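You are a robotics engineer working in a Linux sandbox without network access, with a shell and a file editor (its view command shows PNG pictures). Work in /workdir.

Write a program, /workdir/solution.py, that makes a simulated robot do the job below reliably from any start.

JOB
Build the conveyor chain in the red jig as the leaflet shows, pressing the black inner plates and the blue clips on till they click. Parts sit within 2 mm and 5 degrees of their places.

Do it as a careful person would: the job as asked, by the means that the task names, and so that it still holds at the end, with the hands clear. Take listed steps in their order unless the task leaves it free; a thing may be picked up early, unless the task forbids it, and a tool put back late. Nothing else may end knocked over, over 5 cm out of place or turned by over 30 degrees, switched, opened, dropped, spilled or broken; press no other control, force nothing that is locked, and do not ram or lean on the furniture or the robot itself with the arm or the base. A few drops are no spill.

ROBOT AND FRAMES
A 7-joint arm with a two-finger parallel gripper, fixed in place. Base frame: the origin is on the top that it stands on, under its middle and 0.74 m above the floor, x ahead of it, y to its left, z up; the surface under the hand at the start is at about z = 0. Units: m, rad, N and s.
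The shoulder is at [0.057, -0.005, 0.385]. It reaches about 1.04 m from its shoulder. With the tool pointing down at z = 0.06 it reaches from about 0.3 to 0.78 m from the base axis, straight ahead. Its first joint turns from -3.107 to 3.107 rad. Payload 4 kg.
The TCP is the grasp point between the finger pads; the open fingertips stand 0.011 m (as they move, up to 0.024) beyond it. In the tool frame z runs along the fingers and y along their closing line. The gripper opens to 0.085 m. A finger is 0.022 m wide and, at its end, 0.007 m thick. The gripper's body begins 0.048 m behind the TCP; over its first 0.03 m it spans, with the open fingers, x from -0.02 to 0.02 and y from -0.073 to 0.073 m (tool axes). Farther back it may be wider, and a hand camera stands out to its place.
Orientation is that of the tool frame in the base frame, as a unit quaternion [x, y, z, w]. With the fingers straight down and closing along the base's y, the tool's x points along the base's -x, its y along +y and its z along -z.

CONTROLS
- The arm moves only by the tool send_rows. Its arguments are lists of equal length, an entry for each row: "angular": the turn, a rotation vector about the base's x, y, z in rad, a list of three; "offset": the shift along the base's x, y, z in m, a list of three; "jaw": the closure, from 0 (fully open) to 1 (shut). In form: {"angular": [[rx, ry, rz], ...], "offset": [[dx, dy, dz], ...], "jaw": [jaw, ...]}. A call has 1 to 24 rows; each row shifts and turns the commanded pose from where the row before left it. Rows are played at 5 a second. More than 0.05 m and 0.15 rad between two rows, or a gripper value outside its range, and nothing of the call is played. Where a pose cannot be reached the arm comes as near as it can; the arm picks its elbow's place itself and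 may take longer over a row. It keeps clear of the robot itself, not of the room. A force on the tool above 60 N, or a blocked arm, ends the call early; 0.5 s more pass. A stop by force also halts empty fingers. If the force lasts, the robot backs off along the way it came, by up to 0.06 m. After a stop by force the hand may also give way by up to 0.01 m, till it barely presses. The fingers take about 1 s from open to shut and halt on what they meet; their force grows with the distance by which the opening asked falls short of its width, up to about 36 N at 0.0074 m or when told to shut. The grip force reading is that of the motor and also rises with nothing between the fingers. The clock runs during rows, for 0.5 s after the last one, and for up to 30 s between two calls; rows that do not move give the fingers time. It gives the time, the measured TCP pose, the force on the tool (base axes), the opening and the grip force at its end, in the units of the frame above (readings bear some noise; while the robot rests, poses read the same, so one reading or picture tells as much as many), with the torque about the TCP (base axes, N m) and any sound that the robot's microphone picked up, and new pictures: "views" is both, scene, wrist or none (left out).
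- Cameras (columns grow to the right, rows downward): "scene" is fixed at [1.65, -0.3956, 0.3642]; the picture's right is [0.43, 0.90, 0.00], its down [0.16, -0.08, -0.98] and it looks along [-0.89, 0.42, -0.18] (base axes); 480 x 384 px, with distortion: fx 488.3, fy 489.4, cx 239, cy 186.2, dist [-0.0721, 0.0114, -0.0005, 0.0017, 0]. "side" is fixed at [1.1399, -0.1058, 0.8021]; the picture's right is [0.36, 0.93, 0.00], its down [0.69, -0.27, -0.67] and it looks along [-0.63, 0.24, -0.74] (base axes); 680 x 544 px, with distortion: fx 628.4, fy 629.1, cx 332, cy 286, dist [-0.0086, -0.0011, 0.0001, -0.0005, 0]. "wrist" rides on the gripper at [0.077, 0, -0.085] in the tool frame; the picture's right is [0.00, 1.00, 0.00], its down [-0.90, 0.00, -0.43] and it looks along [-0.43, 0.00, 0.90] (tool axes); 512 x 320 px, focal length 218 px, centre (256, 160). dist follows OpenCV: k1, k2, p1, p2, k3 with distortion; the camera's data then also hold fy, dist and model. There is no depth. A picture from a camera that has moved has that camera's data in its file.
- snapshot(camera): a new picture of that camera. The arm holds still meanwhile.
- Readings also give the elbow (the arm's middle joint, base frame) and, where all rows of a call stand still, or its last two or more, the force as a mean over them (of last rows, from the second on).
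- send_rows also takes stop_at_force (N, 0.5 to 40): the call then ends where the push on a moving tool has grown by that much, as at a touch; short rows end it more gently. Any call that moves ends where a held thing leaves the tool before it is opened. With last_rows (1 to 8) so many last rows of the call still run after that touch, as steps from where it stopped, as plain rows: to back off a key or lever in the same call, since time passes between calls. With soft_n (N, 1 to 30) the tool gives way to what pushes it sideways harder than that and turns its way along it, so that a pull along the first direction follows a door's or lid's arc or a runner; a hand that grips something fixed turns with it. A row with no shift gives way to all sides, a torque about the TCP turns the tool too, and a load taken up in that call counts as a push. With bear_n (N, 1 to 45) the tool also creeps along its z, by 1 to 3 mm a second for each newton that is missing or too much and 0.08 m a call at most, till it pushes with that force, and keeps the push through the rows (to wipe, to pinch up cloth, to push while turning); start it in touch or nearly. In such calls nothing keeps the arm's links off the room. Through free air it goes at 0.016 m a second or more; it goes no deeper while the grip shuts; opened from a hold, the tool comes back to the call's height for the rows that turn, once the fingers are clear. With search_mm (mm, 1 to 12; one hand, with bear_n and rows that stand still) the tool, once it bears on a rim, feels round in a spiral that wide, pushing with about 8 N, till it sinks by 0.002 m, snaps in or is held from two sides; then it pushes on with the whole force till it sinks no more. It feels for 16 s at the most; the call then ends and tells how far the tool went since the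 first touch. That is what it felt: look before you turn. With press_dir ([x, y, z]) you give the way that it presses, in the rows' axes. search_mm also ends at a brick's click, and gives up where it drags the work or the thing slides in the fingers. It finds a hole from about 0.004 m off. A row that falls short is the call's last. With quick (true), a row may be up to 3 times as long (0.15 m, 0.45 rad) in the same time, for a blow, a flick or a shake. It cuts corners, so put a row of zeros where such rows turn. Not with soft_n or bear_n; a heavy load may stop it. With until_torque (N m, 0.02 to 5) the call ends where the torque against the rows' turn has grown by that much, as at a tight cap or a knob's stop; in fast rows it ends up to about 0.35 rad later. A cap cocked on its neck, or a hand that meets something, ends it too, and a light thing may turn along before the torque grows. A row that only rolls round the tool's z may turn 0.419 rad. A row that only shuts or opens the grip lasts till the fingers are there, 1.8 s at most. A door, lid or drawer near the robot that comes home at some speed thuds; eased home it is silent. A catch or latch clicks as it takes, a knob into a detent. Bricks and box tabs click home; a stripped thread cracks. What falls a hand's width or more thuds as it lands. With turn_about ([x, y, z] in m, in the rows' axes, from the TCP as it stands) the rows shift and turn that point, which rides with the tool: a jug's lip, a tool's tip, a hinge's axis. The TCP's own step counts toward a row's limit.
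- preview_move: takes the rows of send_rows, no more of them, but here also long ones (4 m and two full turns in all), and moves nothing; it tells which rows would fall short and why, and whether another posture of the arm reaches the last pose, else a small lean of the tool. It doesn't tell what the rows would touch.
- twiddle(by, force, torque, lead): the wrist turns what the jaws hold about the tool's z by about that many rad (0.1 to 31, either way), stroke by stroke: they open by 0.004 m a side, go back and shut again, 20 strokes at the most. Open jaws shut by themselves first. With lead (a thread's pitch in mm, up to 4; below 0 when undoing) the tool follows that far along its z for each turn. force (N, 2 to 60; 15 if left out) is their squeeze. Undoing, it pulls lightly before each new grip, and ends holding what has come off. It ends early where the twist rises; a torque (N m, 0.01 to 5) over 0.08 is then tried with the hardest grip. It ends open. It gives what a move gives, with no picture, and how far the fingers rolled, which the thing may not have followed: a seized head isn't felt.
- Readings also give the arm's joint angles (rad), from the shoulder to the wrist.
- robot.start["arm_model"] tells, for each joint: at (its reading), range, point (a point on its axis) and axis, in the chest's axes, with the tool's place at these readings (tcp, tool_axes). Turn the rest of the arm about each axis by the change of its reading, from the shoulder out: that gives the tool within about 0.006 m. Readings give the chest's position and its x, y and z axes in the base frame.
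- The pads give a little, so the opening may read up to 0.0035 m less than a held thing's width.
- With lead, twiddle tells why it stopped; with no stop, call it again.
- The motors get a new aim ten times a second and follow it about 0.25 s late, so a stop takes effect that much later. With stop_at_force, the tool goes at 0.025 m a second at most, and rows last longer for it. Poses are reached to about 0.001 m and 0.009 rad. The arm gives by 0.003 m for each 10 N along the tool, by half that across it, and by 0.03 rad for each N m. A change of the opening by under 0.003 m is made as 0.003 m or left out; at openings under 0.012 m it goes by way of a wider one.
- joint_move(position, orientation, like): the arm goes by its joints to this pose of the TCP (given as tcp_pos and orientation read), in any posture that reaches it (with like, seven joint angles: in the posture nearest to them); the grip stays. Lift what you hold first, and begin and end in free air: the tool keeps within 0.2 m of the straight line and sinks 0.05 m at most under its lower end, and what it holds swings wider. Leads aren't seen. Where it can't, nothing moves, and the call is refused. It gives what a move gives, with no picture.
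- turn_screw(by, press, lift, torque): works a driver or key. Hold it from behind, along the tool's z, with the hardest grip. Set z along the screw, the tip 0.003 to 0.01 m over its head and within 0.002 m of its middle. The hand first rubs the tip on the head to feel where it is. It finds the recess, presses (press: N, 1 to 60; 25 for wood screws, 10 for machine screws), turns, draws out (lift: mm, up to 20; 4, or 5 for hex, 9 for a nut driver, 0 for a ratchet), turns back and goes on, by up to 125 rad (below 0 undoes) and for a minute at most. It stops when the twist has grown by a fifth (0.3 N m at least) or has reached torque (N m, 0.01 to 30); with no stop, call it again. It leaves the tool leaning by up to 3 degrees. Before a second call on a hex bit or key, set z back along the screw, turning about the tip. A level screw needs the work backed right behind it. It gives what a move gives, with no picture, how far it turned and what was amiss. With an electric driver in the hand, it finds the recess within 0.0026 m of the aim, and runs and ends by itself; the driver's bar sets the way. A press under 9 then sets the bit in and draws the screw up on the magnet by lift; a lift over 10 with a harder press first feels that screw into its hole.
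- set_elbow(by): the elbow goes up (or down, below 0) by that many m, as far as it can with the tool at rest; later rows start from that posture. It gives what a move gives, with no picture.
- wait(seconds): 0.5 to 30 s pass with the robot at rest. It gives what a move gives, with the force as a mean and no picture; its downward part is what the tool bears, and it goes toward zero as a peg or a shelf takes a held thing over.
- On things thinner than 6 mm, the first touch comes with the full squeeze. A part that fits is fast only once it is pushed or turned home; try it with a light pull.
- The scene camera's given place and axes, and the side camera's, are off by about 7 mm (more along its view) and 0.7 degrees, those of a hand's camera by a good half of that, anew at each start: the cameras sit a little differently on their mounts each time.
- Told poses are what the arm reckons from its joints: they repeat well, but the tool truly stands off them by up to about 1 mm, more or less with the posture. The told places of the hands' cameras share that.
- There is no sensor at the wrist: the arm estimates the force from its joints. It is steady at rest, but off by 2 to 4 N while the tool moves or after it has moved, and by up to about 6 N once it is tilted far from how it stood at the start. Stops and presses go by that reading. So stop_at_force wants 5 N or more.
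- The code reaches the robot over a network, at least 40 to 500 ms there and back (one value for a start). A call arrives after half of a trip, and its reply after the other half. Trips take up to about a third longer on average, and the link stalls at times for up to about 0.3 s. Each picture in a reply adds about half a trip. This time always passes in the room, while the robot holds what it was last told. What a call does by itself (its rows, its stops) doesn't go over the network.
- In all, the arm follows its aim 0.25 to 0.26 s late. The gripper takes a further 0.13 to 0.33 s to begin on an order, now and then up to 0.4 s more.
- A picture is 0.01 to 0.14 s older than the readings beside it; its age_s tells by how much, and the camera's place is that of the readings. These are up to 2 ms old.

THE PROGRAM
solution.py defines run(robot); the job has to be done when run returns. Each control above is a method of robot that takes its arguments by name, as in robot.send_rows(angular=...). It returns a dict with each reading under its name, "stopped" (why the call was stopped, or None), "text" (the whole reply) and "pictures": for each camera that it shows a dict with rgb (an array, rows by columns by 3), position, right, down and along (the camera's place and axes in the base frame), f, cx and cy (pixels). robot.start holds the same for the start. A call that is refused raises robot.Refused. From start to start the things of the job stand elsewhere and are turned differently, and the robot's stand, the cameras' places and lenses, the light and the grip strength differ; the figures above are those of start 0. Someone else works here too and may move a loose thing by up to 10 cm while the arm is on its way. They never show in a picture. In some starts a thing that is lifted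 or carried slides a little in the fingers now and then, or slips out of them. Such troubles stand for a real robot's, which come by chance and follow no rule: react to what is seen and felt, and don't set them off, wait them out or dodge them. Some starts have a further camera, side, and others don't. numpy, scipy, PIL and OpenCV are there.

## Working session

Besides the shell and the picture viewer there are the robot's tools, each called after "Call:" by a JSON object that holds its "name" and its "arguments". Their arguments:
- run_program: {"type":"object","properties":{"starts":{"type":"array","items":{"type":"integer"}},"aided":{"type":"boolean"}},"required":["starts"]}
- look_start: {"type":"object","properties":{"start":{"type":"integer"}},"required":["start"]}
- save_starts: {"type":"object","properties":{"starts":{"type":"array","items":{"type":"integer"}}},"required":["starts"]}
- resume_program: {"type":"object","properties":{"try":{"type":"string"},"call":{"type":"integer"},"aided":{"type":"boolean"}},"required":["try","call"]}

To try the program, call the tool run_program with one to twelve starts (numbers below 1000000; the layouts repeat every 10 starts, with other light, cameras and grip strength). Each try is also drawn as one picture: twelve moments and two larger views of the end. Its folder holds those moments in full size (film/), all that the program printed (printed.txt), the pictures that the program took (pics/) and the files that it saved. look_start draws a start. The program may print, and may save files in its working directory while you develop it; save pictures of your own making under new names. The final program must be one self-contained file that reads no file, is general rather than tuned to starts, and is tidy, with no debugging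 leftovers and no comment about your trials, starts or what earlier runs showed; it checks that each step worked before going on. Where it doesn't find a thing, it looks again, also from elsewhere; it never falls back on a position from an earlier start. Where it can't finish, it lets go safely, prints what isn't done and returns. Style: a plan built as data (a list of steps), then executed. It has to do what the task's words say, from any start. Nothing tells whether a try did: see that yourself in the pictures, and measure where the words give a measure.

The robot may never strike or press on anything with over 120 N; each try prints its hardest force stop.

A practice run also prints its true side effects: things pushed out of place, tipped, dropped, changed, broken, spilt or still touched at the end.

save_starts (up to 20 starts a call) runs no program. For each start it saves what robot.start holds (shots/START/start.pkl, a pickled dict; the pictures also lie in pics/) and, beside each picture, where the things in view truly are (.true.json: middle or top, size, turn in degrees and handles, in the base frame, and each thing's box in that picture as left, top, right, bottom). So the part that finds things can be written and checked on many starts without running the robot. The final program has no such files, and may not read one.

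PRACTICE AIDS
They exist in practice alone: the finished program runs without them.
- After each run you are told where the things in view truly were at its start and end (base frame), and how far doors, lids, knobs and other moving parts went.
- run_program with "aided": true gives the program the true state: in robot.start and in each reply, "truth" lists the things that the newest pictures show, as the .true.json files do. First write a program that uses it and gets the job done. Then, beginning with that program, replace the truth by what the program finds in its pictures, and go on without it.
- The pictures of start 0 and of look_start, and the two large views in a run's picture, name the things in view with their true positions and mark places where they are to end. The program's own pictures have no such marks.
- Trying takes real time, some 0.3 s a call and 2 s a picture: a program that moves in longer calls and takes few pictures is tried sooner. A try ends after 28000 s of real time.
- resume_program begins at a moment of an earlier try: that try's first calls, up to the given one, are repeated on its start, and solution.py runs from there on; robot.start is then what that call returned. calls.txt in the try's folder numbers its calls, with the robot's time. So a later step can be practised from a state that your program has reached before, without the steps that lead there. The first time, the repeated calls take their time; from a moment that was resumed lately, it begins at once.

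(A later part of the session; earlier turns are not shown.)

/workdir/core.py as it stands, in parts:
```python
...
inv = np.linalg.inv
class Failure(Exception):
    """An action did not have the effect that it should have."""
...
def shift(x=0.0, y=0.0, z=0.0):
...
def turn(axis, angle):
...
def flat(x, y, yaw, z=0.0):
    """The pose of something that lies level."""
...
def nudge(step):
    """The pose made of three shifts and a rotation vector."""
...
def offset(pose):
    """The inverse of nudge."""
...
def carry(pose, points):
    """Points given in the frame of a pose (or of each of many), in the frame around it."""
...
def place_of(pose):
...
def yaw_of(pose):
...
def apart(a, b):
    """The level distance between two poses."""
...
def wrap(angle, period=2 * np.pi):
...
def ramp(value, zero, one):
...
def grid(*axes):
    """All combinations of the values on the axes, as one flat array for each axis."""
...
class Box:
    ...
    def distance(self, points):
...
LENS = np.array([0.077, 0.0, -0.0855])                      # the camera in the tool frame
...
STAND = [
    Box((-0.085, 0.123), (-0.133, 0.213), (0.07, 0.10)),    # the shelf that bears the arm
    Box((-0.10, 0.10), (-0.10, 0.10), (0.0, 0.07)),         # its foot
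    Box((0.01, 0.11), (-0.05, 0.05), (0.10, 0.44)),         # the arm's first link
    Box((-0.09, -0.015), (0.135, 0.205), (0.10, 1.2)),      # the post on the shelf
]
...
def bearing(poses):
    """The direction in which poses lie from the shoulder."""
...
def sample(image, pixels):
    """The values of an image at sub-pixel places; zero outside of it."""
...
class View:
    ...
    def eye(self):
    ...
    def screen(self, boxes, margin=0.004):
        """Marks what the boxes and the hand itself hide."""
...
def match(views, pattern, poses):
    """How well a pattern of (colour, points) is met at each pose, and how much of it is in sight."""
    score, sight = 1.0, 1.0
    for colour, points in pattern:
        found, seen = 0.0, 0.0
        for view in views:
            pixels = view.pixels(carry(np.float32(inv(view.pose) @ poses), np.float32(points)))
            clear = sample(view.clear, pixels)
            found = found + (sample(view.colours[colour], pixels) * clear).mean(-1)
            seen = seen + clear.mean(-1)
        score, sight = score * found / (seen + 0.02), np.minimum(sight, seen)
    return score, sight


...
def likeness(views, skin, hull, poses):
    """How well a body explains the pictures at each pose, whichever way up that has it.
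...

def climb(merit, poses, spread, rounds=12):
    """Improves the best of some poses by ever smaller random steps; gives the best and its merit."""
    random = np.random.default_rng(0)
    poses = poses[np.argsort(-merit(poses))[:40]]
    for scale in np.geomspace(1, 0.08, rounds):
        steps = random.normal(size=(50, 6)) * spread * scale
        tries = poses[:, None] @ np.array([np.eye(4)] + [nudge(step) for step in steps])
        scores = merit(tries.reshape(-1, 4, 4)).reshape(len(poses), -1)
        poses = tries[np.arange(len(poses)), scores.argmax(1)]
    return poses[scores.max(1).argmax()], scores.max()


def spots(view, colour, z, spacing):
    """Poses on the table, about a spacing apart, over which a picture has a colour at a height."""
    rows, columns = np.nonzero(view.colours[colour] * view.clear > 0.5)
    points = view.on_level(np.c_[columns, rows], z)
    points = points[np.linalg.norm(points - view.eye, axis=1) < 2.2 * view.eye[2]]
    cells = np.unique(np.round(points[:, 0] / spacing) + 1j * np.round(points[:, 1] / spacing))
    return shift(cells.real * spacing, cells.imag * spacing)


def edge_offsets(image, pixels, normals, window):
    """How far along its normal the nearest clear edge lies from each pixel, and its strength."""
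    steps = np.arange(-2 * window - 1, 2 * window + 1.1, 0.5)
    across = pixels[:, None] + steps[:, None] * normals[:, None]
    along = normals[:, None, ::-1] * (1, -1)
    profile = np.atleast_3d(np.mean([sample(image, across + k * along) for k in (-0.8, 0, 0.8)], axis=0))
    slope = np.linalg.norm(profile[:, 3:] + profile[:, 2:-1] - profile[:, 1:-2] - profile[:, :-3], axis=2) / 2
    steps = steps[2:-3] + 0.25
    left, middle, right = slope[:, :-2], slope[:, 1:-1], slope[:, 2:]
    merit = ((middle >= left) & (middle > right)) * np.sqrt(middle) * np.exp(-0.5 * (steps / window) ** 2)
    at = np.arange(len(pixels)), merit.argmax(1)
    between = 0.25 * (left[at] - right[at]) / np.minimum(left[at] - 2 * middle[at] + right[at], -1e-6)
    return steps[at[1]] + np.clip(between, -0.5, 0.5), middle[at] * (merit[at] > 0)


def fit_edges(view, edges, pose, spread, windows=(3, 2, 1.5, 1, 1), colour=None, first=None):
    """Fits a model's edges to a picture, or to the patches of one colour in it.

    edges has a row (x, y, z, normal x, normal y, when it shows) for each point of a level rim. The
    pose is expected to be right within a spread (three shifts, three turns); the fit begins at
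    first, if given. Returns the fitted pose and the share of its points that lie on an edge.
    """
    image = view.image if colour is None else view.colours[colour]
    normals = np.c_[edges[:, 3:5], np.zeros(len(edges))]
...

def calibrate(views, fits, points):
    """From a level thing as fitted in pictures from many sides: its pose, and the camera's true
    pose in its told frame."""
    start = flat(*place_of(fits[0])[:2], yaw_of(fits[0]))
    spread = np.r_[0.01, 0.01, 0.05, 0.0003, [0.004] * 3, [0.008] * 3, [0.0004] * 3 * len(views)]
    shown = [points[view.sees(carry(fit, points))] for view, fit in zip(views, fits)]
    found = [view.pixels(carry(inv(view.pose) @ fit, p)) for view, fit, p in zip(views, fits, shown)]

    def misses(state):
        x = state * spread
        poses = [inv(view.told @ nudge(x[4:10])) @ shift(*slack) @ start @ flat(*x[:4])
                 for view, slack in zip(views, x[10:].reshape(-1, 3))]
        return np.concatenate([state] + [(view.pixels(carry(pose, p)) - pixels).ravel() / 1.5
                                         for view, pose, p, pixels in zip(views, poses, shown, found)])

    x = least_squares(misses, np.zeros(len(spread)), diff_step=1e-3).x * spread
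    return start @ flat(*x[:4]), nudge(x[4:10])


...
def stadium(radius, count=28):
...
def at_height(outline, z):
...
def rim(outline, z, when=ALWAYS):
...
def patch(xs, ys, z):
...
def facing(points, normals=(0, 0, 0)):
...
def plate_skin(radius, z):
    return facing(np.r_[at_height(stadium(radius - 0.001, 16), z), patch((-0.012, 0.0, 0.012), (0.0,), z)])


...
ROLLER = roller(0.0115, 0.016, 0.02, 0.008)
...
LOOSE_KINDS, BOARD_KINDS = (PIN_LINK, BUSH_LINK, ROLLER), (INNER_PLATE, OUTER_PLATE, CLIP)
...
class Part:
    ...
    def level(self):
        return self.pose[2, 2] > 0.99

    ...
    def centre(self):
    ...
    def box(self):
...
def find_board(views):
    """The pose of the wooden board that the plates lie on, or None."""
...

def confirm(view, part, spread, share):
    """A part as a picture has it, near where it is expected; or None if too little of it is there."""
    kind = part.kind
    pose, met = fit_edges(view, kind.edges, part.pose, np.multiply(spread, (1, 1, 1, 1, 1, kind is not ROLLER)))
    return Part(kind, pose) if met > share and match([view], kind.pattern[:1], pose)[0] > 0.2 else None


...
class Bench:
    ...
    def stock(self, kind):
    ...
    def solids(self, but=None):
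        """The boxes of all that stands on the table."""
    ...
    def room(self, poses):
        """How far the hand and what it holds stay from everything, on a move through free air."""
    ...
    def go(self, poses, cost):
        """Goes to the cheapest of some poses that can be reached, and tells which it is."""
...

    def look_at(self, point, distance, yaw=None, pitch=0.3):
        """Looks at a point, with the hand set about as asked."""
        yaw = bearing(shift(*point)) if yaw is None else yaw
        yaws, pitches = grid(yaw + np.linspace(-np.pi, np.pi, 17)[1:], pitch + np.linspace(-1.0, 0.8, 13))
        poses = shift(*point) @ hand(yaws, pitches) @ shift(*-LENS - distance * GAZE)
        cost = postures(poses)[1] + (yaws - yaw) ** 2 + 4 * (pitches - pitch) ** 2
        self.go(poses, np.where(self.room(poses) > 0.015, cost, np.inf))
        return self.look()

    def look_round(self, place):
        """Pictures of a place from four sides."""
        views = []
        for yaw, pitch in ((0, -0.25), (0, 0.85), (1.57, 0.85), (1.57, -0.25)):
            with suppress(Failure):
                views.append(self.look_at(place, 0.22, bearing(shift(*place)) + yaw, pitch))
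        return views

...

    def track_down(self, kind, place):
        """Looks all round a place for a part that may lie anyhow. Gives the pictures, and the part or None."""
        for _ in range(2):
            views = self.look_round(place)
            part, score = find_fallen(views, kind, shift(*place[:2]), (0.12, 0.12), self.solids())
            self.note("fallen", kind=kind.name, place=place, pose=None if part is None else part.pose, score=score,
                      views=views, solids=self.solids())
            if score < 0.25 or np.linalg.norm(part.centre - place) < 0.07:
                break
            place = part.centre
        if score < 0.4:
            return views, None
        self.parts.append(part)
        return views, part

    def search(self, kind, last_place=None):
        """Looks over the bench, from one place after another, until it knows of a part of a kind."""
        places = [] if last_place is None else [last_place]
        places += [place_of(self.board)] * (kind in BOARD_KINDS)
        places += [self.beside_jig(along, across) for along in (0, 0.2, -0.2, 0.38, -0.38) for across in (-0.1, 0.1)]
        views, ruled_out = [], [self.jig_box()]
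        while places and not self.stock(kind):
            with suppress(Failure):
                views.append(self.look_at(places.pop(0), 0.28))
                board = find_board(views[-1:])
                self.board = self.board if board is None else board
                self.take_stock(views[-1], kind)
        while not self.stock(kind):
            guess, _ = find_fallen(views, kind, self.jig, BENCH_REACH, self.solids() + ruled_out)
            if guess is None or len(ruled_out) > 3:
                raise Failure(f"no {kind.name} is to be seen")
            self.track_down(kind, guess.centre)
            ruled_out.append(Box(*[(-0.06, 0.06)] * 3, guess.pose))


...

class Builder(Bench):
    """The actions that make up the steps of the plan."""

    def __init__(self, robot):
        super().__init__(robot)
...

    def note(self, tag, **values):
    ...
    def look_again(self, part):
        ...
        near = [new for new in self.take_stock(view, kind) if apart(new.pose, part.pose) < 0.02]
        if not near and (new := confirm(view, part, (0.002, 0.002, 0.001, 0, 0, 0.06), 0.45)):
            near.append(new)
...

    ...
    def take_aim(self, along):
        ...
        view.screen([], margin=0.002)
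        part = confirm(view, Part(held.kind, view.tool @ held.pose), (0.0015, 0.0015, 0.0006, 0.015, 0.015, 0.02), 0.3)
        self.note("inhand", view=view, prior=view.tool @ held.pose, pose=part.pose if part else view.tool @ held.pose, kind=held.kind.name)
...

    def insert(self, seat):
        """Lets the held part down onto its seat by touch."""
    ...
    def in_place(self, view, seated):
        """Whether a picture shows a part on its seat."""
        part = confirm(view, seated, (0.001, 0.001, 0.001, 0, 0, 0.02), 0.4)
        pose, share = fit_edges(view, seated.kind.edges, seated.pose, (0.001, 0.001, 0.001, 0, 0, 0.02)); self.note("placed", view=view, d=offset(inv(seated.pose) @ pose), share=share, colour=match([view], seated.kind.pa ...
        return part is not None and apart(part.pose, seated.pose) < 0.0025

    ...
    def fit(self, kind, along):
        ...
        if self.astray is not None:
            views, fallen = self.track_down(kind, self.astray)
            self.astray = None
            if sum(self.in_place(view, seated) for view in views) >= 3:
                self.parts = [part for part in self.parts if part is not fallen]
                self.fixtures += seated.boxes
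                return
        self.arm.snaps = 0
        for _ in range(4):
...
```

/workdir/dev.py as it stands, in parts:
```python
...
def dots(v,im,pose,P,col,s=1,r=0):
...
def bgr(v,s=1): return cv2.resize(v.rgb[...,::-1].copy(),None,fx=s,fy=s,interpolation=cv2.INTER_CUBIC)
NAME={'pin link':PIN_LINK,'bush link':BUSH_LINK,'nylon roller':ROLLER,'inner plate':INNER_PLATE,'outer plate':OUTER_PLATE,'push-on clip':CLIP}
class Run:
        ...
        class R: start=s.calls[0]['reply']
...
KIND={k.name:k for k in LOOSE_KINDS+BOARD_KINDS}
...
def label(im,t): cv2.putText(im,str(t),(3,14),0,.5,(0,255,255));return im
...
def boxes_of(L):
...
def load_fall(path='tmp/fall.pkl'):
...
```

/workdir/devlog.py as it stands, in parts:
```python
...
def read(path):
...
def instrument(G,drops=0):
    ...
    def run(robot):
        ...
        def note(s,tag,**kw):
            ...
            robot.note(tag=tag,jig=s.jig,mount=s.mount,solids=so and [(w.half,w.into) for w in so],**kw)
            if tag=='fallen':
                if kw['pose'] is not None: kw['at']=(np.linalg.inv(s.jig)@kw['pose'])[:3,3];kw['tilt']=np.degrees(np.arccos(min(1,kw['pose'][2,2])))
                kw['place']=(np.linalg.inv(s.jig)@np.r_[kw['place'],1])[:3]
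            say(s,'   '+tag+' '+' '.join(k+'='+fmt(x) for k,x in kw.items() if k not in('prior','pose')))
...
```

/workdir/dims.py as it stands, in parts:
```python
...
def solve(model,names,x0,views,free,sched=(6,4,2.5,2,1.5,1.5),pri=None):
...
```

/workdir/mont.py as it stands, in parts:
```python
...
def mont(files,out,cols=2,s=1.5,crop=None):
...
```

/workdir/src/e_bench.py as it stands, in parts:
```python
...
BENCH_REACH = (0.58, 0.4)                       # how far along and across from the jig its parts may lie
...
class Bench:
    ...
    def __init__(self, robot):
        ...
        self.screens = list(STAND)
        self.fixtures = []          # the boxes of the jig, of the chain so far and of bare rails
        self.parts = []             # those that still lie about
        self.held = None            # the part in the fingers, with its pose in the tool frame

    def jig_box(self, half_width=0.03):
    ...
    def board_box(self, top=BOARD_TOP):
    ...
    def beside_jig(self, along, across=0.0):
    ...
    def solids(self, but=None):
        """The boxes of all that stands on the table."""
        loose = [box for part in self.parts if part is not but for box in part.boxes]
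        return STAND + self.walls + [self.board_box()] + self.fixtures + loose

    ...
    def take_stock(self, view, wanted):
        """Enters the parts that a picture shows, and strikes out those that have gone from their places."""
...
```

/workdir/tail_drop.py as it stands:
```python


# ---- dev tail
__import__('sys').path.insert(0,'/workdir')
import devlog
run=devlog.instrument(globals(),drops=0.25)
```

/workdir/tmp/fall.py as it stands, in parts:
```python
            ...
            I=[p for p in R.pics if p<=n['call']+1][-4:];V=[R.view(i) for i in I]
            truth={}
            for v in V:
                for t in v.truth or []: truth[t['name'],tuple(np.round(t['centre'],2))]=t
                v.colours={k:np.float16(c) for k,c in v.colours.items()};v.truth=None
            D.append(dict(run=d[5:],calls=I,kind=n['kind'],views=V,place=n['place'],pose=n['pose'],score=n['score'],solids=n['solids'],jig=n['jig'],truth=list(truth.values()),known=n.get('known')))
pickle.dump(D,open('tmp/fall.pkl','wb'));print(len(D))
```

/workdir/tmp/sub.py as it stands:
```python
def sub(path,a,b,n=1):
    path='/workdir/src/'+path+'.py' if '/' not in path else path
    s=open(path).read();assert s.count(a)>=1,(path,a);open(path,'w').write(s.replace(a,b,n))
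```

View /workdir/tmp/a.png

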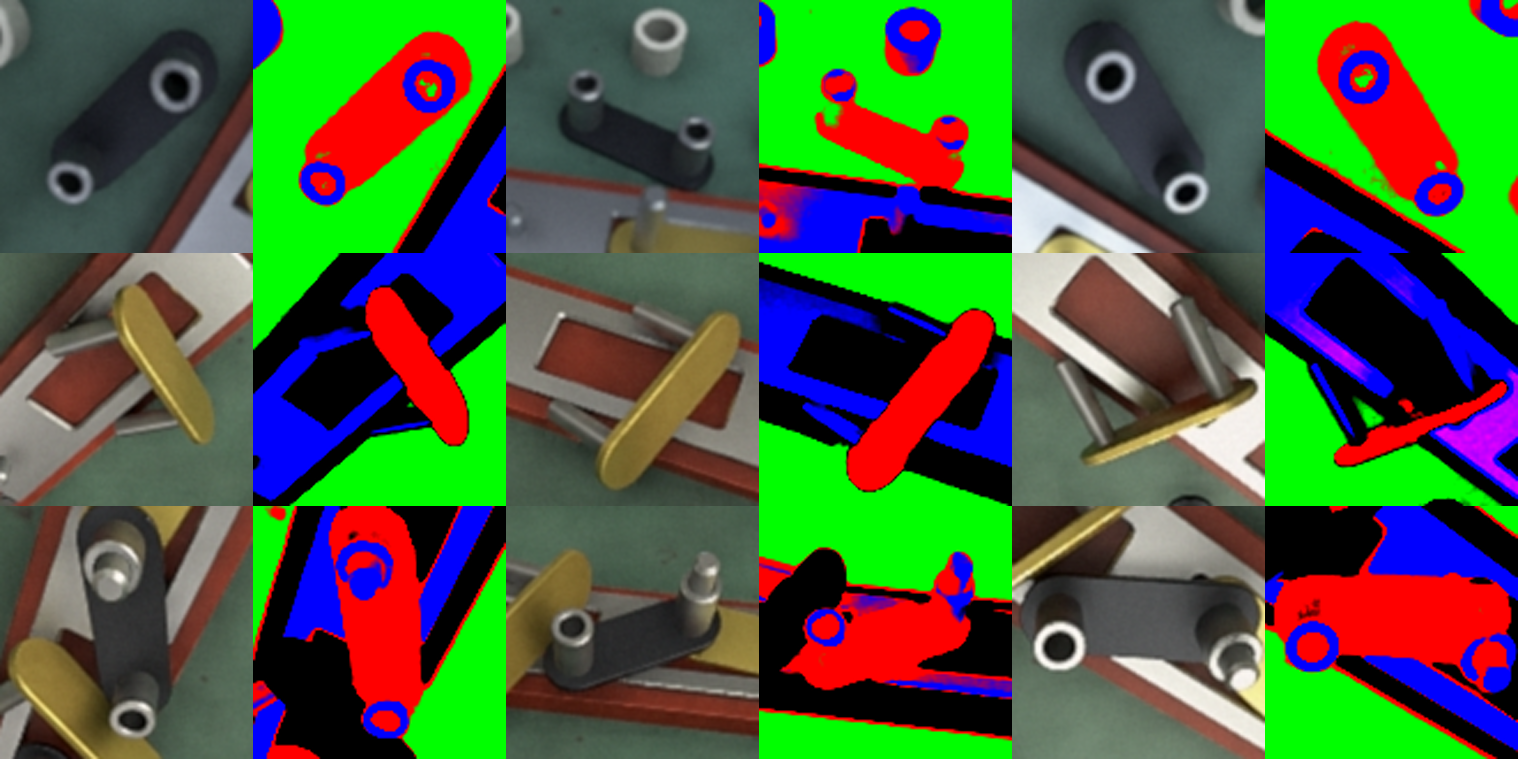

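```bash
cd /workdir && OMP_NUM_THREADS=1 python3 - <<'E'
import sys,re;sys.path.insert(0,'tmp')
from sub import sub
p='src/c_vision.py';s=open(p).read()
a=s.index('def fit_edges(');b=s.index('def calibrate(')
s=s[:a]+'''def edge_misses(view, edges, poses, window, colour):
    """For each point of a model that shows at poses[0]: how far it lies from an edge of the picture,
    how far the other poses take it that way, and how clear that edge is."""
    frames, normals = inv(view.pose) @ poses, np.c_[edges[:, 3:5], np.zeros(len(edges))]
    to_eye = place_of(inv(frames[0])) - edges[:, :3]
    pixels = view.pixels(carry(frames, edges[:, :3]))
    ahead = view.pixels(carry(frames[0], edges[:, :3] + 1e-4 * np.cross((0, 0, 1), normals)))
    shown = ((to_eye * normals).sum(1) * to_eye[:, 2] * edges[:, 5] >= 0) & (sample(view.clear, pixels[0]) > 0.99)
    pixels, across = pixels[:, shown], (ahead - pixels[0])[shown, ::-1] * (1, -1)
    across /= np.linalg.norm(across, axis=1, keepdims=True) + 1e-12
    miss, strength = edge_offsets(view.image if colour is None else view.colours[colour], pixels[0], across, window)
    return miss, ((pixels[1:] - pixels[0]) * across).sum(2).T, ramp(strength, 0.03, 0.15)


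def fit_edges(views, edges, pose, spread, windows=(3, 2, 1.5, 1, 1), colour=None, first=None):
    """Fits a model's edges to some pictures, or to the patches of one colour in them.

    edges has a row (x, y, z, normal x, normal y, when it shows) for each point of a rim. The pose
    is expected to be right within a spread (three shifts, three turns); the fit begins at first,
    if given. Returns the fitted pose and the share of its points that lie on an edge.
    """
    spread = np.maximum(spread, 1e-6)
    state = np.zeros(6) if first is None else offset(inv(pose) @ first) / spread
    for window in windows:
        poses = pose @ np.array([nudge((state + 0.01 * e) * spread) for e in np.eye(7, 6, -1)])
        miss, moves, trust = map(np.concatenate, zip(*[edge_misses(v, edges, poses, window, colour) for v in views]))
        if len(miss) < 8:
            return pose, 0.0
        slopes, change = moves / 0.01, np.zeros(6)
        for slack in (2.0, 1.0, 0.6, 0.4, 0.4):
            weight = trust / (1 + ((slopes @ change - miss) / (slack * window)) ** 2) / (0.8 * window) ** 2
            change = np.linalg.solve(slopes.T @ (weight[:, None] * slopes) + np.eye(6),
                                     slopes.T @ (weight * miss) - state)
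        state = state + change
    on_edge = (np.abs(slopes @ change - miss) < 0.8) * trust
    return pose @ nudge(state * spread), on_edge.sum() / (len(on_edge) + 5 * len(views))


'''+s[b:]
a=s.index('def climb(');b=s.index('def spots(')
s=s[:a]+'''def distinct(poses, scores, count):
    """The best poses that differ in their places or in their upward axes."""
    poses = poses[np.argsort(-scores)]
    marks = np.c_[place_of(poses) / 0.015, poses[:, :3, 2]].round() + 0.0
    return poses[np.sort(np.unique(marks, axis=0, return_index=True)[1])[:count]]


def climb(merit, poses, spread, rounds=10):
    """Improves each of some poses by ever smaller random steps."""
    random = np.random.default_rng(0)
    for scale in np.geomspace(1, 0.15, rounds):
        steps = random.normal(size=(30, 6)) * spread * scale
        tries = poses[:, None] @ np.array([np.eye(4)] + [nudge(step) for step in steps])
        scores = merit(tries.reshape(-1, 4, 4)).reshape(len(poses), -1)
        poses = tries[np.arange(len(poses)), scores.argmax(1)]
    return poses


'''+s[b:]
s=s.replace('''    profile = np.atleast_3d(np.mean([sample(image, across + k * along) for k in (-0.8, 0, 0.8)], axis=0))''','''    profile = np.atleast_3d(np.mean([sample(image, across + k * along) for k in (-0.8, 0, 0.8)], axis=0))''')
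open(p,'w').write(s)
for p in ('src/d_things.py','src/f_builder.py'):
    s=open(p).read();s=s.replace('fit_edges(view,','fit_edges([view],');open(p,'w').write(s)
p='src/d_things.py';s=open(p).read()
a=s.index('def confirm(')
s=s[:a]+'''def confirm(view, part, spread, needed):
    """A part as a picture has it, near where it is expected; or None if too little of it is there."""
    kind = part.kind
    pose, share = fit_edges([view], kind.edges, part.pose, np.multiply(spread, (1, 1, 1, 1, 1, kind is not ROLLER)))
    return Part(kind, pose) if share * np.sqrt(match([view], kind.pattern[:1], pose)[0]) > needed else None


def find_fallen(views, kind, middle, reach, solids, likely=()):
    """The likeliest part that lies anyhow within reach (x, y) of a pose and clear of some boxes, or
    else at one of some likely poses; and its score."""
    colour, face = kind.skin[0][0], kind.skin[0][1][:, :3]
    origin = shift(z=-face[:, 2].mean())

    def free(points):
        return np.min([box.distance(points) for box in solids], axis=0) > 0

    def merit(poses):
        points = carry(poses, face[::3] + (0, 0, origin[2, 3])) + (0, 0, 0.002)
        sound = (free(points) * ramp(points[..., 2], -0.003, 0.002)).mean(1)
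        return likeness(views, kind.skin, kind.edges[::3, :3], poses @ origin) * sound ** 3

    points = carry(middle, np.stack(grid(*[np.arange(-r, r, 0.004) for r in reach], np.arange(0.002, 0.06, 0.004)), 1))
    found, seen = 0.0, 0.0
    for view in views:
        pixels = view.pixels(carry(inv(view.pose), points))
        found, seen = found + sample(view.colours[colour] * view.clear, pixels), seen + sample(view.clear, pixels)
    points = points[found > np.maximum(0.6 * seen, 1.5)]
    points, poses = points[free(points)], np.reshape(likely, (-1, 4, 4))
    if len(points):
        random = np.random.default_rng(0)
        tries = shift(*random.choice(points, 60000).T)
        tries[20000:, :3, :3] = Rotation.random(40000, 0).as_matrix()
        tries = tries @ turn("z", random.uniform(0, 2 * np.pi, len(tries)))
        score, sight = match(views, [(colour, face[::2])], tries @ origin)
        tries = tries[np.argsort(-score * ramp(sight, 0, 2))[:6000]]
        tries = climb(merit, distinct(tries, merit(tries), 80), np.array([0.004] * 3 + [0.3] * 3))
        poses = np.concatenate([poses, distinct(tries, merit(tries), 16) @ origin])
    best, best_score = None, 0.0
    for pose in poses:
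        pose, share = fit_edges(views, kind.edges, pose, [0.002] * 3 + [0.1] * 3)
        score = share * merit(pose[None] @ inv(origin))[0] ** 0.3
        DEBUG.append((pose, share, merit(pose[None] @ inv(origin))[0]))
        if score > best_score:
            best, best_score = settled(kind, pose), score
    return best, best_score


DEBUG = []


def settled(kind, pose):
    """A part at a fitted pose: as upright as its symmetry allows, and level if it is nearly so."""
    middle = shift(z=kind.high / 2)
    pose = pose @ middle
    if pose[2, 2] < 0 and not kind.post:
        pose = pose @ turn("x", np.pi)
    if kind is ROLLER:
        pose = pose @ turn("z", np.arctan2(pose[2, 1], pose[2, 0]))
    if pose[2, 2] > 0.997:
        pose = flat(*place_of(pose)[:2], yaw_of(pose), pose[2, 3])
    return Part(kind, pose @ inv(middle))


'''
s=s.replace("return self.pose[2, 2] > 0.99","return self.pose[2, 2] > 0.997")
s=s.replace('''    return facing(np.r_[at_height(stadium(radius - 0.001, 16), z), patch((-0.012, 0.0, 0.012), (0.0,), z)])''','''    return facing(np.r_[at_height(stadium(radius - 0.0015, 16), z), patch((-0.012, 0.0, 0.012), (-0.003, 0.003), z)])''')
open(p,'w').write(s)
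sub('e_bench','''    def look_at(self, point, distance, yaw=None, pitch=0.3):
        """Looks at a point, with the hand set about as asked."""''','''    def look_at(self, point, distance, yaw=None, pitch=0.3, earlier=()):
        """Looks at a point, with the hand set about as asked, and not from where earlier views were taken."""''')
sub('e_bench','''        self.go(poses, np.where(self.room(poses) > 0.015''','''        for view in earlier:
            cost += 8 * ramp(np.linalg.norm(carry(poses, LENS[None])[:, 0] - view.eye, axis=1), 0.14, 0.04)
        self.go(poses, np.where(self.room(poses) > 0.015''')
sub('e_bench','''((0, -0.25), (0, 0.85), (1.57, 0.85), (1.57, -0.25)):
            with suppress(Failure):
                views.append(self.look_at(place, 0.22, bearing(shift(*place)) + yaw, pitch))
''','''((-1.4, -0.25), (0, 0.85), (0, -0.25), (1.4, -0.25)):
            with suppress(Failure):
                views.append(self.look_at(place, 0.22, bearing(shift(*place)) + yaw, pitch, views))
                views[-1].screen(self.screens + [box for part in self.parts for box in part.boxes])
''')
p='src/e_bench.py';s=open(p).read()
a=s.index('    def track_down(');b=s.index('    def search(')
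s=s[:a]+'''    def track_down(self, kind, place, likely=()):
        """Looks all round a place for a part that may lie anyhow. Gives the part, or None."""
        for _ in range(2):
            views = self.look_round(place)
            part, score = find_fallen(views, kind, shift(*place[:2]), (0.13, 0.13), self.solids(), likely)
            self.note("fallen", kind=kind.name, place=place, pose=None if part is None else part.pose, score=score, views=views, solids=self.solids(), likely=likely)
            if score < 0.3 or np.linalg.norm(part.centre - place) < 0.07:
                break
            place = part.centre
        return part if score > 0.42 else None

'''+s[b:]
s=s.replace('''            self.track_down(kind, guess.centre)
''','''            self.parts += filter(None, [self.track_down(kind, guess.centre)])
''')
s=s.replace('''        while not self.stock(kind):
            guess''','''        for view in views:
            view.screen(self.screens + [part.box for part in self.parts] + ruled_out)
        while not self.stock(kind):
            guess''')
open(p,'w').write(s)
sub('f_builder','''            views, fallen = self.track_down(kind, self.astray)
            self.astray = None
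            if sum(self.in_place(view, seated) for view in views) >= 3:
                self.parts = [part for part in self.parts if part is not fallen]
                self.fixtures += seated.boxes
                return
''','''            fallen, self.astray = self.track_down(kind, self.astray, [seated.pose]), None
            if fallen and is_seated(fallen, seated):
                self.fixtures += seated.boxes
                return
            self.parts += filter(None, [fallen])
''')
sub('f_builder','''class Builder(Bench):''','''def is_seated(part, seated):
    miss = part.centre - seated.centre
    askew = part.kind is not ROLLER and abs(wrap(yaw_of(part.pose) - yaw_of(seated.pose), np.pi)) > 0.06
    return part.level and not askew and np.hypot(*miss[:2]) < 0.0025 and abs(miss[2]) < 0.003


class Builder(Bench):''')
sub('f_builder','''(0.001, 0.001, 0.001, 0, 0, 0.02), 0.4)''','''(0.001, 0.001, 0.001, 0, 0, 0.02), 0.38)''')
sub('f_builder','''part is not None and apart(part.pose, seated.pose) < 0.0025''','''part is not None and is_seated(part, seated)''')
sub('f_builder','''0.015, 0.015, 0.02), 0.3)''','''0.015, 0.015, 0.02), 0.2)''')
sub('f_builder','''(0.002, 0.002, 0.001, 0, 0, 0.06), 0.45)''','''(0.002, 0.002, 0.001, 0, 0, 0.06), 0.4)''')
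sub('/workdir/devlog.py',"            if tag=='fallen':\n","            if tag=='fallen':\n                robot.log[-1]['known']=[(p.kind.name,p.pose) for p in s.parts];kw.pop('likely')\n")
sub('/workdir/tmp/fall.py',"known=n.get('known')","known=n.get('known'),likely=n.get('likely',())")
sub('/workdir/tmp/fall.py',"            truth={}\n","            truth={}\n            kn=[Part(KIND[k],p) for k,p in n['known']] if 'known' in n else [p for p in R.b.parts if p.kind in BOARD_KINDS or p.kind is ROLLER]\n            for v in V: v.screen(R.b.screens+[b for p in kn for b in p.boxes])\n")
E
./build.sh tail_drop.py; cat > tmp/fall2.py <<'E'
import sys;sys.path.insert(0,'/workdir')
from dev import *
import core
D=load_fall();sel=[int(a) for a in sys.argv[1:]] or range(len(D));ims=[]
for i in sel:
    e=D[i];K=KIND[e['kind']];V=e['views'];t0=time.time();core.DEBUG.clear()
    P,s=find_fallen(V,K,shift(*e['place'][:2]),(.13,.13),boxes_of(e['solids']),e['likely'])
    if P is None: print(i,e['run'],K.name,'NONE');continue
    T=[t for t in e['truth'] if NAME[t['name']] is K];t=min(T,key=lambda t:np.linalg.norm(t['centre']-P.centre)) if T else dict(centre=np.ones(3),tilt=-1)
    C=sorted([(sh*m**.3,sh,m,np.linalg.norm(Part(K,p).centre-P.centre),abs(p[:3,2]@P.pose[:3,2])) for p,sh,m in core.DEBUG],reverse=True)
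    o=[c for c in C if c[3]>.006 or c[4]<.95][:1]
    print(i,e['run'],e['calls'][-1],K.name,'err %.0f tilt %.0f/%d z %.0f score %.2f (%.2f %.2f)'%(1000*np.linalg.norm(t['centre']-P.centre),np.degrees(np.arccos(min(1,P.pose[2,2]))),t['tilt'],1000*P.centre[2],*C[0][:3]),'next %.2f (%.2f %.2f) d %.3f'%o[0][:4] if o else '','%.0fs'%(time.time()-t0))
    if len(sel)<=4:
        for v in V:
            im=bgr(v,2);dots(v,im,P.pose,K.edges,(255,0,255),2);c=np.int32(2*v.pixels(carry(inv(v.pose),np.array([(P.centre+e['place']*(1,1,0))/2])))[0]);x,y=np.clip(c-190,0,(1024-380,640-380));ims.append(label(im[y:y+380,x:x+380].copy(),i))
if ims: mont(ims,'tmp/a.png',4,1)
E
OMP_NUM_THREADS=1 python3 tmp/fall.py 'runs/011*'; OMP_NUM_THREADS=1 python3 tmp/fall2.py
```

```text
14
0 011_start5 81 bush link err 1 tilt 0/0 z 13 score 0.64 (0.72 0.68) next 0.35 (0.41 0.57) d 0.018 2s
1 011_start5 93 bush link err 2 tilt 0/0 z 13 score 0.59 (0.67 0.63) next 0.38 (0.45 0.57) d 0.020 2s
2 011_start5 107 bush link err 1 tilt 0/0 z 13 score 0.57 (0.67 0.58) next 0.33 (0.43 0.42) d 0.004 2s
3 011_start5 124 bush link err 1 tilt 0/0 z 12 score 0.56 (0.65 0.58) next 0.30 (0.39 0.42) d 0.018 2s
4 011_start5 137 bush link err 177 tilt 54/0 z 29 score 0.18 (0.20 0.64) next 0.17 (0.32 0.12) d 0.119 2s
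5 011_start5 152 bush link err 38 tilt 58/0 z 36 score 0.19 (0.26 0.32) next 0.16 (0.26 0.19) d 0.280 2s
6 011_start5 165 bush link err 179 tilt 127/0 z 24 score 0.24 (0.31 0.41) next 0.19 (0.24 0.46) d 0.040 2s
7 011_start5 178 bush link err 176 tilt 9/0 z 32 score 0.22 (0.29 0.41) next 0.19 (0.25 0.43) d 0.047 2s
8 011_start8 49 pin link err 1 tilt 0/0 z 36 score 0.60 (0.62 0.87) next 0.45 (0.50 0.71) d 0.035 2s
9 011_start8 69 pin link err 1 tilt 102/103 z 23 score 0.64 (0.71 0.71) next 0.45 (0.56 0.51) d 0.036 2s
10 011_start8 84 pin link err 1 tilt 107/107 z 25 score 0.73 (0.76 0.86) next 0.43 (0.52 0.51) d 0.035 2s
11 011_start8 174 bush link err 1 tilt 0/0 z 13 score 0.78 (0.85 0.74) next 0.73 (0.80 0.72) d 0.135 2s
12 011_start8 202 bush link err 1 tilt 0/0 z 13 score 0.70 (0.81 0.61) next 0.27 (0.36 0.39) d 0.009 2s
13 011_start8 237 bush link err 1 tilt 0/0 z 29 score 0.71 (0.78 0.73) next 0.62 (0.67 0.78) d 0.104 2s
```

```bash
cd /workdir && OMP_NUM_THREADS=1 python3 - <<'E'
import sys,re;sys.path.insert(0,'tmp')
from sub import sub
sub('d_things','''    """The likeliest part that lies anyhow within reach (x, y) of a pose and clear of some boxes, or
    else at one of some likely poses; and its score."""''','''    """The ways in which a part may lie, within reach (x, y) of a pose and clear of some boxes, or at
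    one of some likely poses: a list of (score, part), the best first."""''')
sub('d_things','''    best, best_score = None, 0.0
    for pose in poses:
        pose, share = fit_edges(views, kind.edges, pose, [0.002] * 3 + [0.1] * 3)
        score = share * merit(pose[None] @ inv(origin))[0] ** 0.3
        DEBUG.append((pose, share, merit(pose[None] @ inv(origin))[0]))
        if score > best_score:
            best, best_score = settled(kind, pose), score
    return best, best_score


DEBUG = []
''','''    fits = [fit_edges(views, kind.edges, pose, [0.002] * 3 + [0.1] * 3) for pose in poses]
    scored = [(share * merit(pose[None] @ inv(origin))[0] ** 0.3, settled(kind, pose)) for pose, share in fits]
    return sorted(scored, key=lambda entry: -entry[0])
''')
p='src/e_bench.py';s=open(p).read()
a=s.index('    def track_down(')
s=s[:a]+'''    def track_down(self, kind, place, likely=()):
        """Looks all round a place for a part that may lie anyhow. Gives the part, or None."""
        for _ in range(2):
            views = self.look_round(place)
            found = find_fallen(views, kind, shift(*place[:2]), (0.13, 0.13), self.solids(), likely) if views else []
            score, part = next((entry for entry in found if not self.is_placed(entry[1])), (0.0, None))
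            self.note("fallen", kind=kind.name, place=place, pose=None if part is None else part.pose, score=score, views=views, solids=self.solids(), likely=likely)
            if score < 0.28 or np.linalg.norm(part.centre - place) < 0.08:
                break
            place = part.centre
        return part if score > 0.42 else None

    def is_placed(self, part):
        return any(np.linalg.norm(part.centre - other.centre) < 0.0035 for other in self.placed)

    def search(self, kind, last_place=None):
        """Looks over the bench, from one place after another, until it knows of a part of a kind."""
        places = [] if last_place is None else [last_place]
        places += [place_of(self.board)] * (kind in BOARD_KINDS)
        places += [self.beside_jig(along, across) for along in (0, 0.2, -0.2, 0.38, -0.38) for across in (-0.1, 0.1)]
        views = []
        while places and not self.stock(kind):
            with suppress(Failure):
                views.append(self.look_at(places.pop(0), 0.28))
                board = find_board(views[-1:])
                self.board = self.board if board is None else board
                self.take_stock(views[-1], kind)
        if views and not self.stock(kind):
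            for view in views:
                view.screen(self.screens + [part.box for part in self.parts] + [self.jig_box()])
            places = [part.centre for _, part in find_fallen(views, kind, self.jig, BENCH_REACH, self.solids())[:3]]
            places += [self.beside_jig(along) for along in (-0.08, 0.08)]
        while places and not self.stock(kind):
            self.parts += filter(None, [self.track_down(kind, places.pop(0))])
        if not self.stock(kind):
            raise Failure(f"no {kind.name} is to be seen")


'''
s=s.replace('''        self.fixtures = []          # the boxes of the jig, of the chain so far and of bare rails
        self.parts = []             # those that still lie about
''','''        self.fixtures = []          # the boxes of the jig and of bare rails
        self.parts = []             # those that still lie about
        self.placed = []            # those in the jig
''')
s=s.replace('''        loose = [box for part in self.parts if part is not but for box in part.boxes]
        return STAND + self.walls + [self.board_box()] + self.fixtures + loose''','''        parts = [box for part in self.parts + self.placed if part is not but for box in part.boxes]
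        return STAND + self.walls + [self.board_box()] + self.fixtures + parts''')
open(p,'w').write(s)
sub('f_builder','self.fixtures += seated.boxes','self.placed.append(seated)',2)
sub('/workdir/devlog.py',"robot.log[-1]['known']=","robot.log[-1]['placed']=[p.centre for p in s.placed];robot.log[-1]['known']=")
sub('/workdir/tmp/fall.py',"known=n.get('known')","placed=n.get('placed',[]),known=n.get('known')")
p='/workdir/tmp/fall2.py'
sub(p,";core.DEBUG.clear()","")
sub(p,"P,s=find_fallen(V,K,shift(*e['place'][:2]),(.13,.13),boxes_of(e['solids']),e['likely'])\n    if P is None","F=[f for f in find_fallen(V,K,shift(*e['place'][:2]),(.13,.13),boxes_of(e['solids']),e['likely']) if not any(np.linalg.norm(f[1].centre-c)<.0035 for c in e['placed'])];s,P=F[0] if F else (0,None)\n    if P is None")
sub(p,"C=sorted([(sh*m**.3,sh,m,np.linalg.norm(Part(K,p).centre-P.centre),abs(p[:3,2]@P.pose[:3,2])) for p,sh,m in core.DEBUG],reverse=True)\n    o=[c for c in C if c[3]>.006 or c[4]<.95][:1]","C=[(sc,np.linalg.norm(p.centre-P.centre),abs(p.pose[:3,2]@P.pose[:3,2])) for sc,p in F]\n    o=[c for c in C if c[1]>.006 or c[2]<.95][:1]")
sub(p,"score %.2f (%.2f %.2f)'","score %.2f'");sub(p,"*C[0][:3])","s)");sub(p,"'next %.2f (%.2f %.2f) d %.3f'%o[0][:4]","'next %.2f d %.3f'%o[0][:2]")
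E
./build.sh tail_drop.py; OMP_NUM_THREADS=1 python3 tmp/fall.py 'runs/011*'; OMP_NUM_THREADS=1 python3 tmp/fall2.py 0 9
cat > tmp/tr.sh <<'E'
#!/bin/sh
# short trace: only failures, fallen and non-direct grasps
for d in "$@"; do echo "== $d $(tail -1 $d/trace.txt | cut -c1-60)"; grep -E '##|!!|fallen|direct 0|Error|File|ok=False' $d/trace.txt | sed 's/ q=.*//; s/kind=//; s/fit the //; s/attempt //' | cut -c1-${W:-150}; done
E
chmod +x tmp/tr.sh; OMP_NUM_THREADS=1 python3 tmp/calls.py runs/011_start8 152 172 q | cut -c1-220 | sed 's/{.*}//' 
```

```text
14
0 011_start5 81 bush link err 1 tilt 0/0 z 13 score 0.64 next 0.35 d 0.018 2s
9 011_start8 69 pin link err 1 tilt 102/103 z 23 score 0.64 next 0.45 d 0.036 2s
152 send_rows rows 7 d [-0.038 -0.005 -0.018]  t 333.5 [0.3221, 0.3251, 0.1168] F [-1.3, 1.3, -0.6] gap 0.0847 0.1 q [ 1.   0.7  0.1  2.1 -0.1  0.2 -0.3]   
153 send_rows rows 7 d [-0.048 -0.006 -0.023]  t 335.4 [0.2745, 0.3189, 0.0948] F [-1.9, 1.1, 0.5] gap 0.0847 0.1 q [ 1.7  0.9  0.4  2.4 -0.6 -0.4 -0.6]   
154 joint_move rows 0 d [0 0 0] {'position': [0.27447717044887127, 0.31888106765138585, 0.09465391085351185], 'orientation': [0.9447152975752057, 0.11680070862325692, 0.304113587819163, -0.03722266374471238], 'like': [1.
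155 joint_move rows 0 d [0 0 0] {'position': [0.27447717044887127, 0.31888106765138585, 0.09465391085351185], 'orientation': [0.9447152975752057, 0.11680070862325692, 0.304113587819163, -0.03722266374471238], 'like': [1.
156 send_rows rows 6 d [-0.029 -0.004 -0.014]  t 340.1 [0.246, 0.3149, 0.0805] F [-1.5, 0.7, -0.2] gap 0.0847 0.0 q [ 1.8  1.1  0.   2.3 -1.5 -0.9 -0.3]   
157 snapshot
158 joint_move rows 0 d [0 0 0] {'position': [0.24598840922283194, 0.3149399882618739, 0.08061255585093954], 'orientation': [0.8999352357657955, 0.022044893836923055, 0.43534328250515975, -0.010335398420648055], 'like': 
159 joint_move rows 0 d [0 0 0] {'position': [0.24598840922283194, 0.3149399882618739, 0.08061255585093954], 'orientation': [0.8999352357657955, 0.022044893836923055, 0.43534328250515975, -0.010335398420648055], 'like': 
160 send_rows rows 8 d [0.    0.    0.179]  t 345.2 [0.246, 0.3145, 0.26] F [-1.6, 0.6, -0.7] gap 0.0847 0.1 q [ 1.3  0.6 -0.6  2.3 -1.8 -1.3  0.3]   
161 joint_move rows 0 d [0 0 0] {'position': [0.24599420461141597, 0.31471999413093693, 0.2600765694813674], 'orientation': [0.9000150886875778, 0.02202360732141828, 0.4351945855192423, -0.009668174076735323], 'like': [1
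162 send_rows rows 8 d [0.083 0.033 0.06 ]  t 348.9 [0.3293, 0.3473, 0.32] F [-1.9, 2.1, 0.3] gap 0.0847 0.1 q [ 1.   0.2 -0.3  2.4 -1.3 -0.7  0.7]   
163 joint_move rows 0 d [0 0 0] {'position': [0.3291698665749676, 0.3475090003287819, 0.32000000000000006], 'orientation': [0.8789480494982735, 0.2286145239546468, 0.40482066755039403, -0.10632945426467794], 'like': [1.3
164 send_rows rows 8 d [0.098 0.022 0.   ]  t 353.2 [0.4276, 0.3696, 0.3201] F [-1.7, 1.3, 0.6] gap 0.0847 0.2 q [-0.2  0.6 -1.   2.1  0.1  0.   0.5]   
165 send_rows rows 7 d [-0.027 -0.095 -0.   ]  t 355.2 [0.4, 0.2736, 0.3202] F [-1.4, 0.3, 0.9] gap 0.0847 0.0 q [-0.6  1.  -1.4  1.9  0.3  0.7  1. ]   
166 joint_move rows 0 d [0 0 0] {'position': [0.4002601491108986, 0.27394116286797304, 0.32009999999999994], 'orientation': [0.5831318088615098, 0.7203673327287814, 0.23731307775430815, -0.2910510308483759], 'like': [-0.
167 joint_move rows 0 d [0 0 0] {'position': [0.4002601491108986, 0.27394116286797304, 0.32009999999999994], 'orientation': [0.5831318088615098, 0.7203673327287814, 0.23731307775430815, -0.2910510308483759], 'like': [-0.
168 joint_move rows 0 d [0 0 0] {'position': [0.4002601491108986, 0.27394116286797304, 0.32009999999999994], 'orientation': [0.5831318088615098, 0.7203673327287814, 0.23731307775430815, -0.2910510308483759], 'like': [-0.
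169 joint_move rows 0 d [0 0 0] {'position': [0.4002601491108986, 0.27394116286797304, 0.32009999999999994], 'orientation': [0.5831318088615098, 0.7203673327287814, 0.23731307775430815, -0.2910510308483759], 'like': [-0.
170 send_rows rows 7 d [-0.011 -0.038 -0.084]  t 362.8 [0.3893, 0.2362, 0.236] F [-1.3, 0.8, 1.1] gap 0.0847 0.0 q [-0.4  0.8 -0.7  1.9 -0.3  0.8  2. ]   
171 send_rows rows 7 d [ 0.   -0.   -0.14]  t 364.9 [0.3897, 0.2362, 0.0951] F [-1.3, 0.4, 1.7] gap 0.0847 0.1 q [-0.3  1.1 -0.6  1.9 -0.3  0.5  2.2]   
172 snapshot
```

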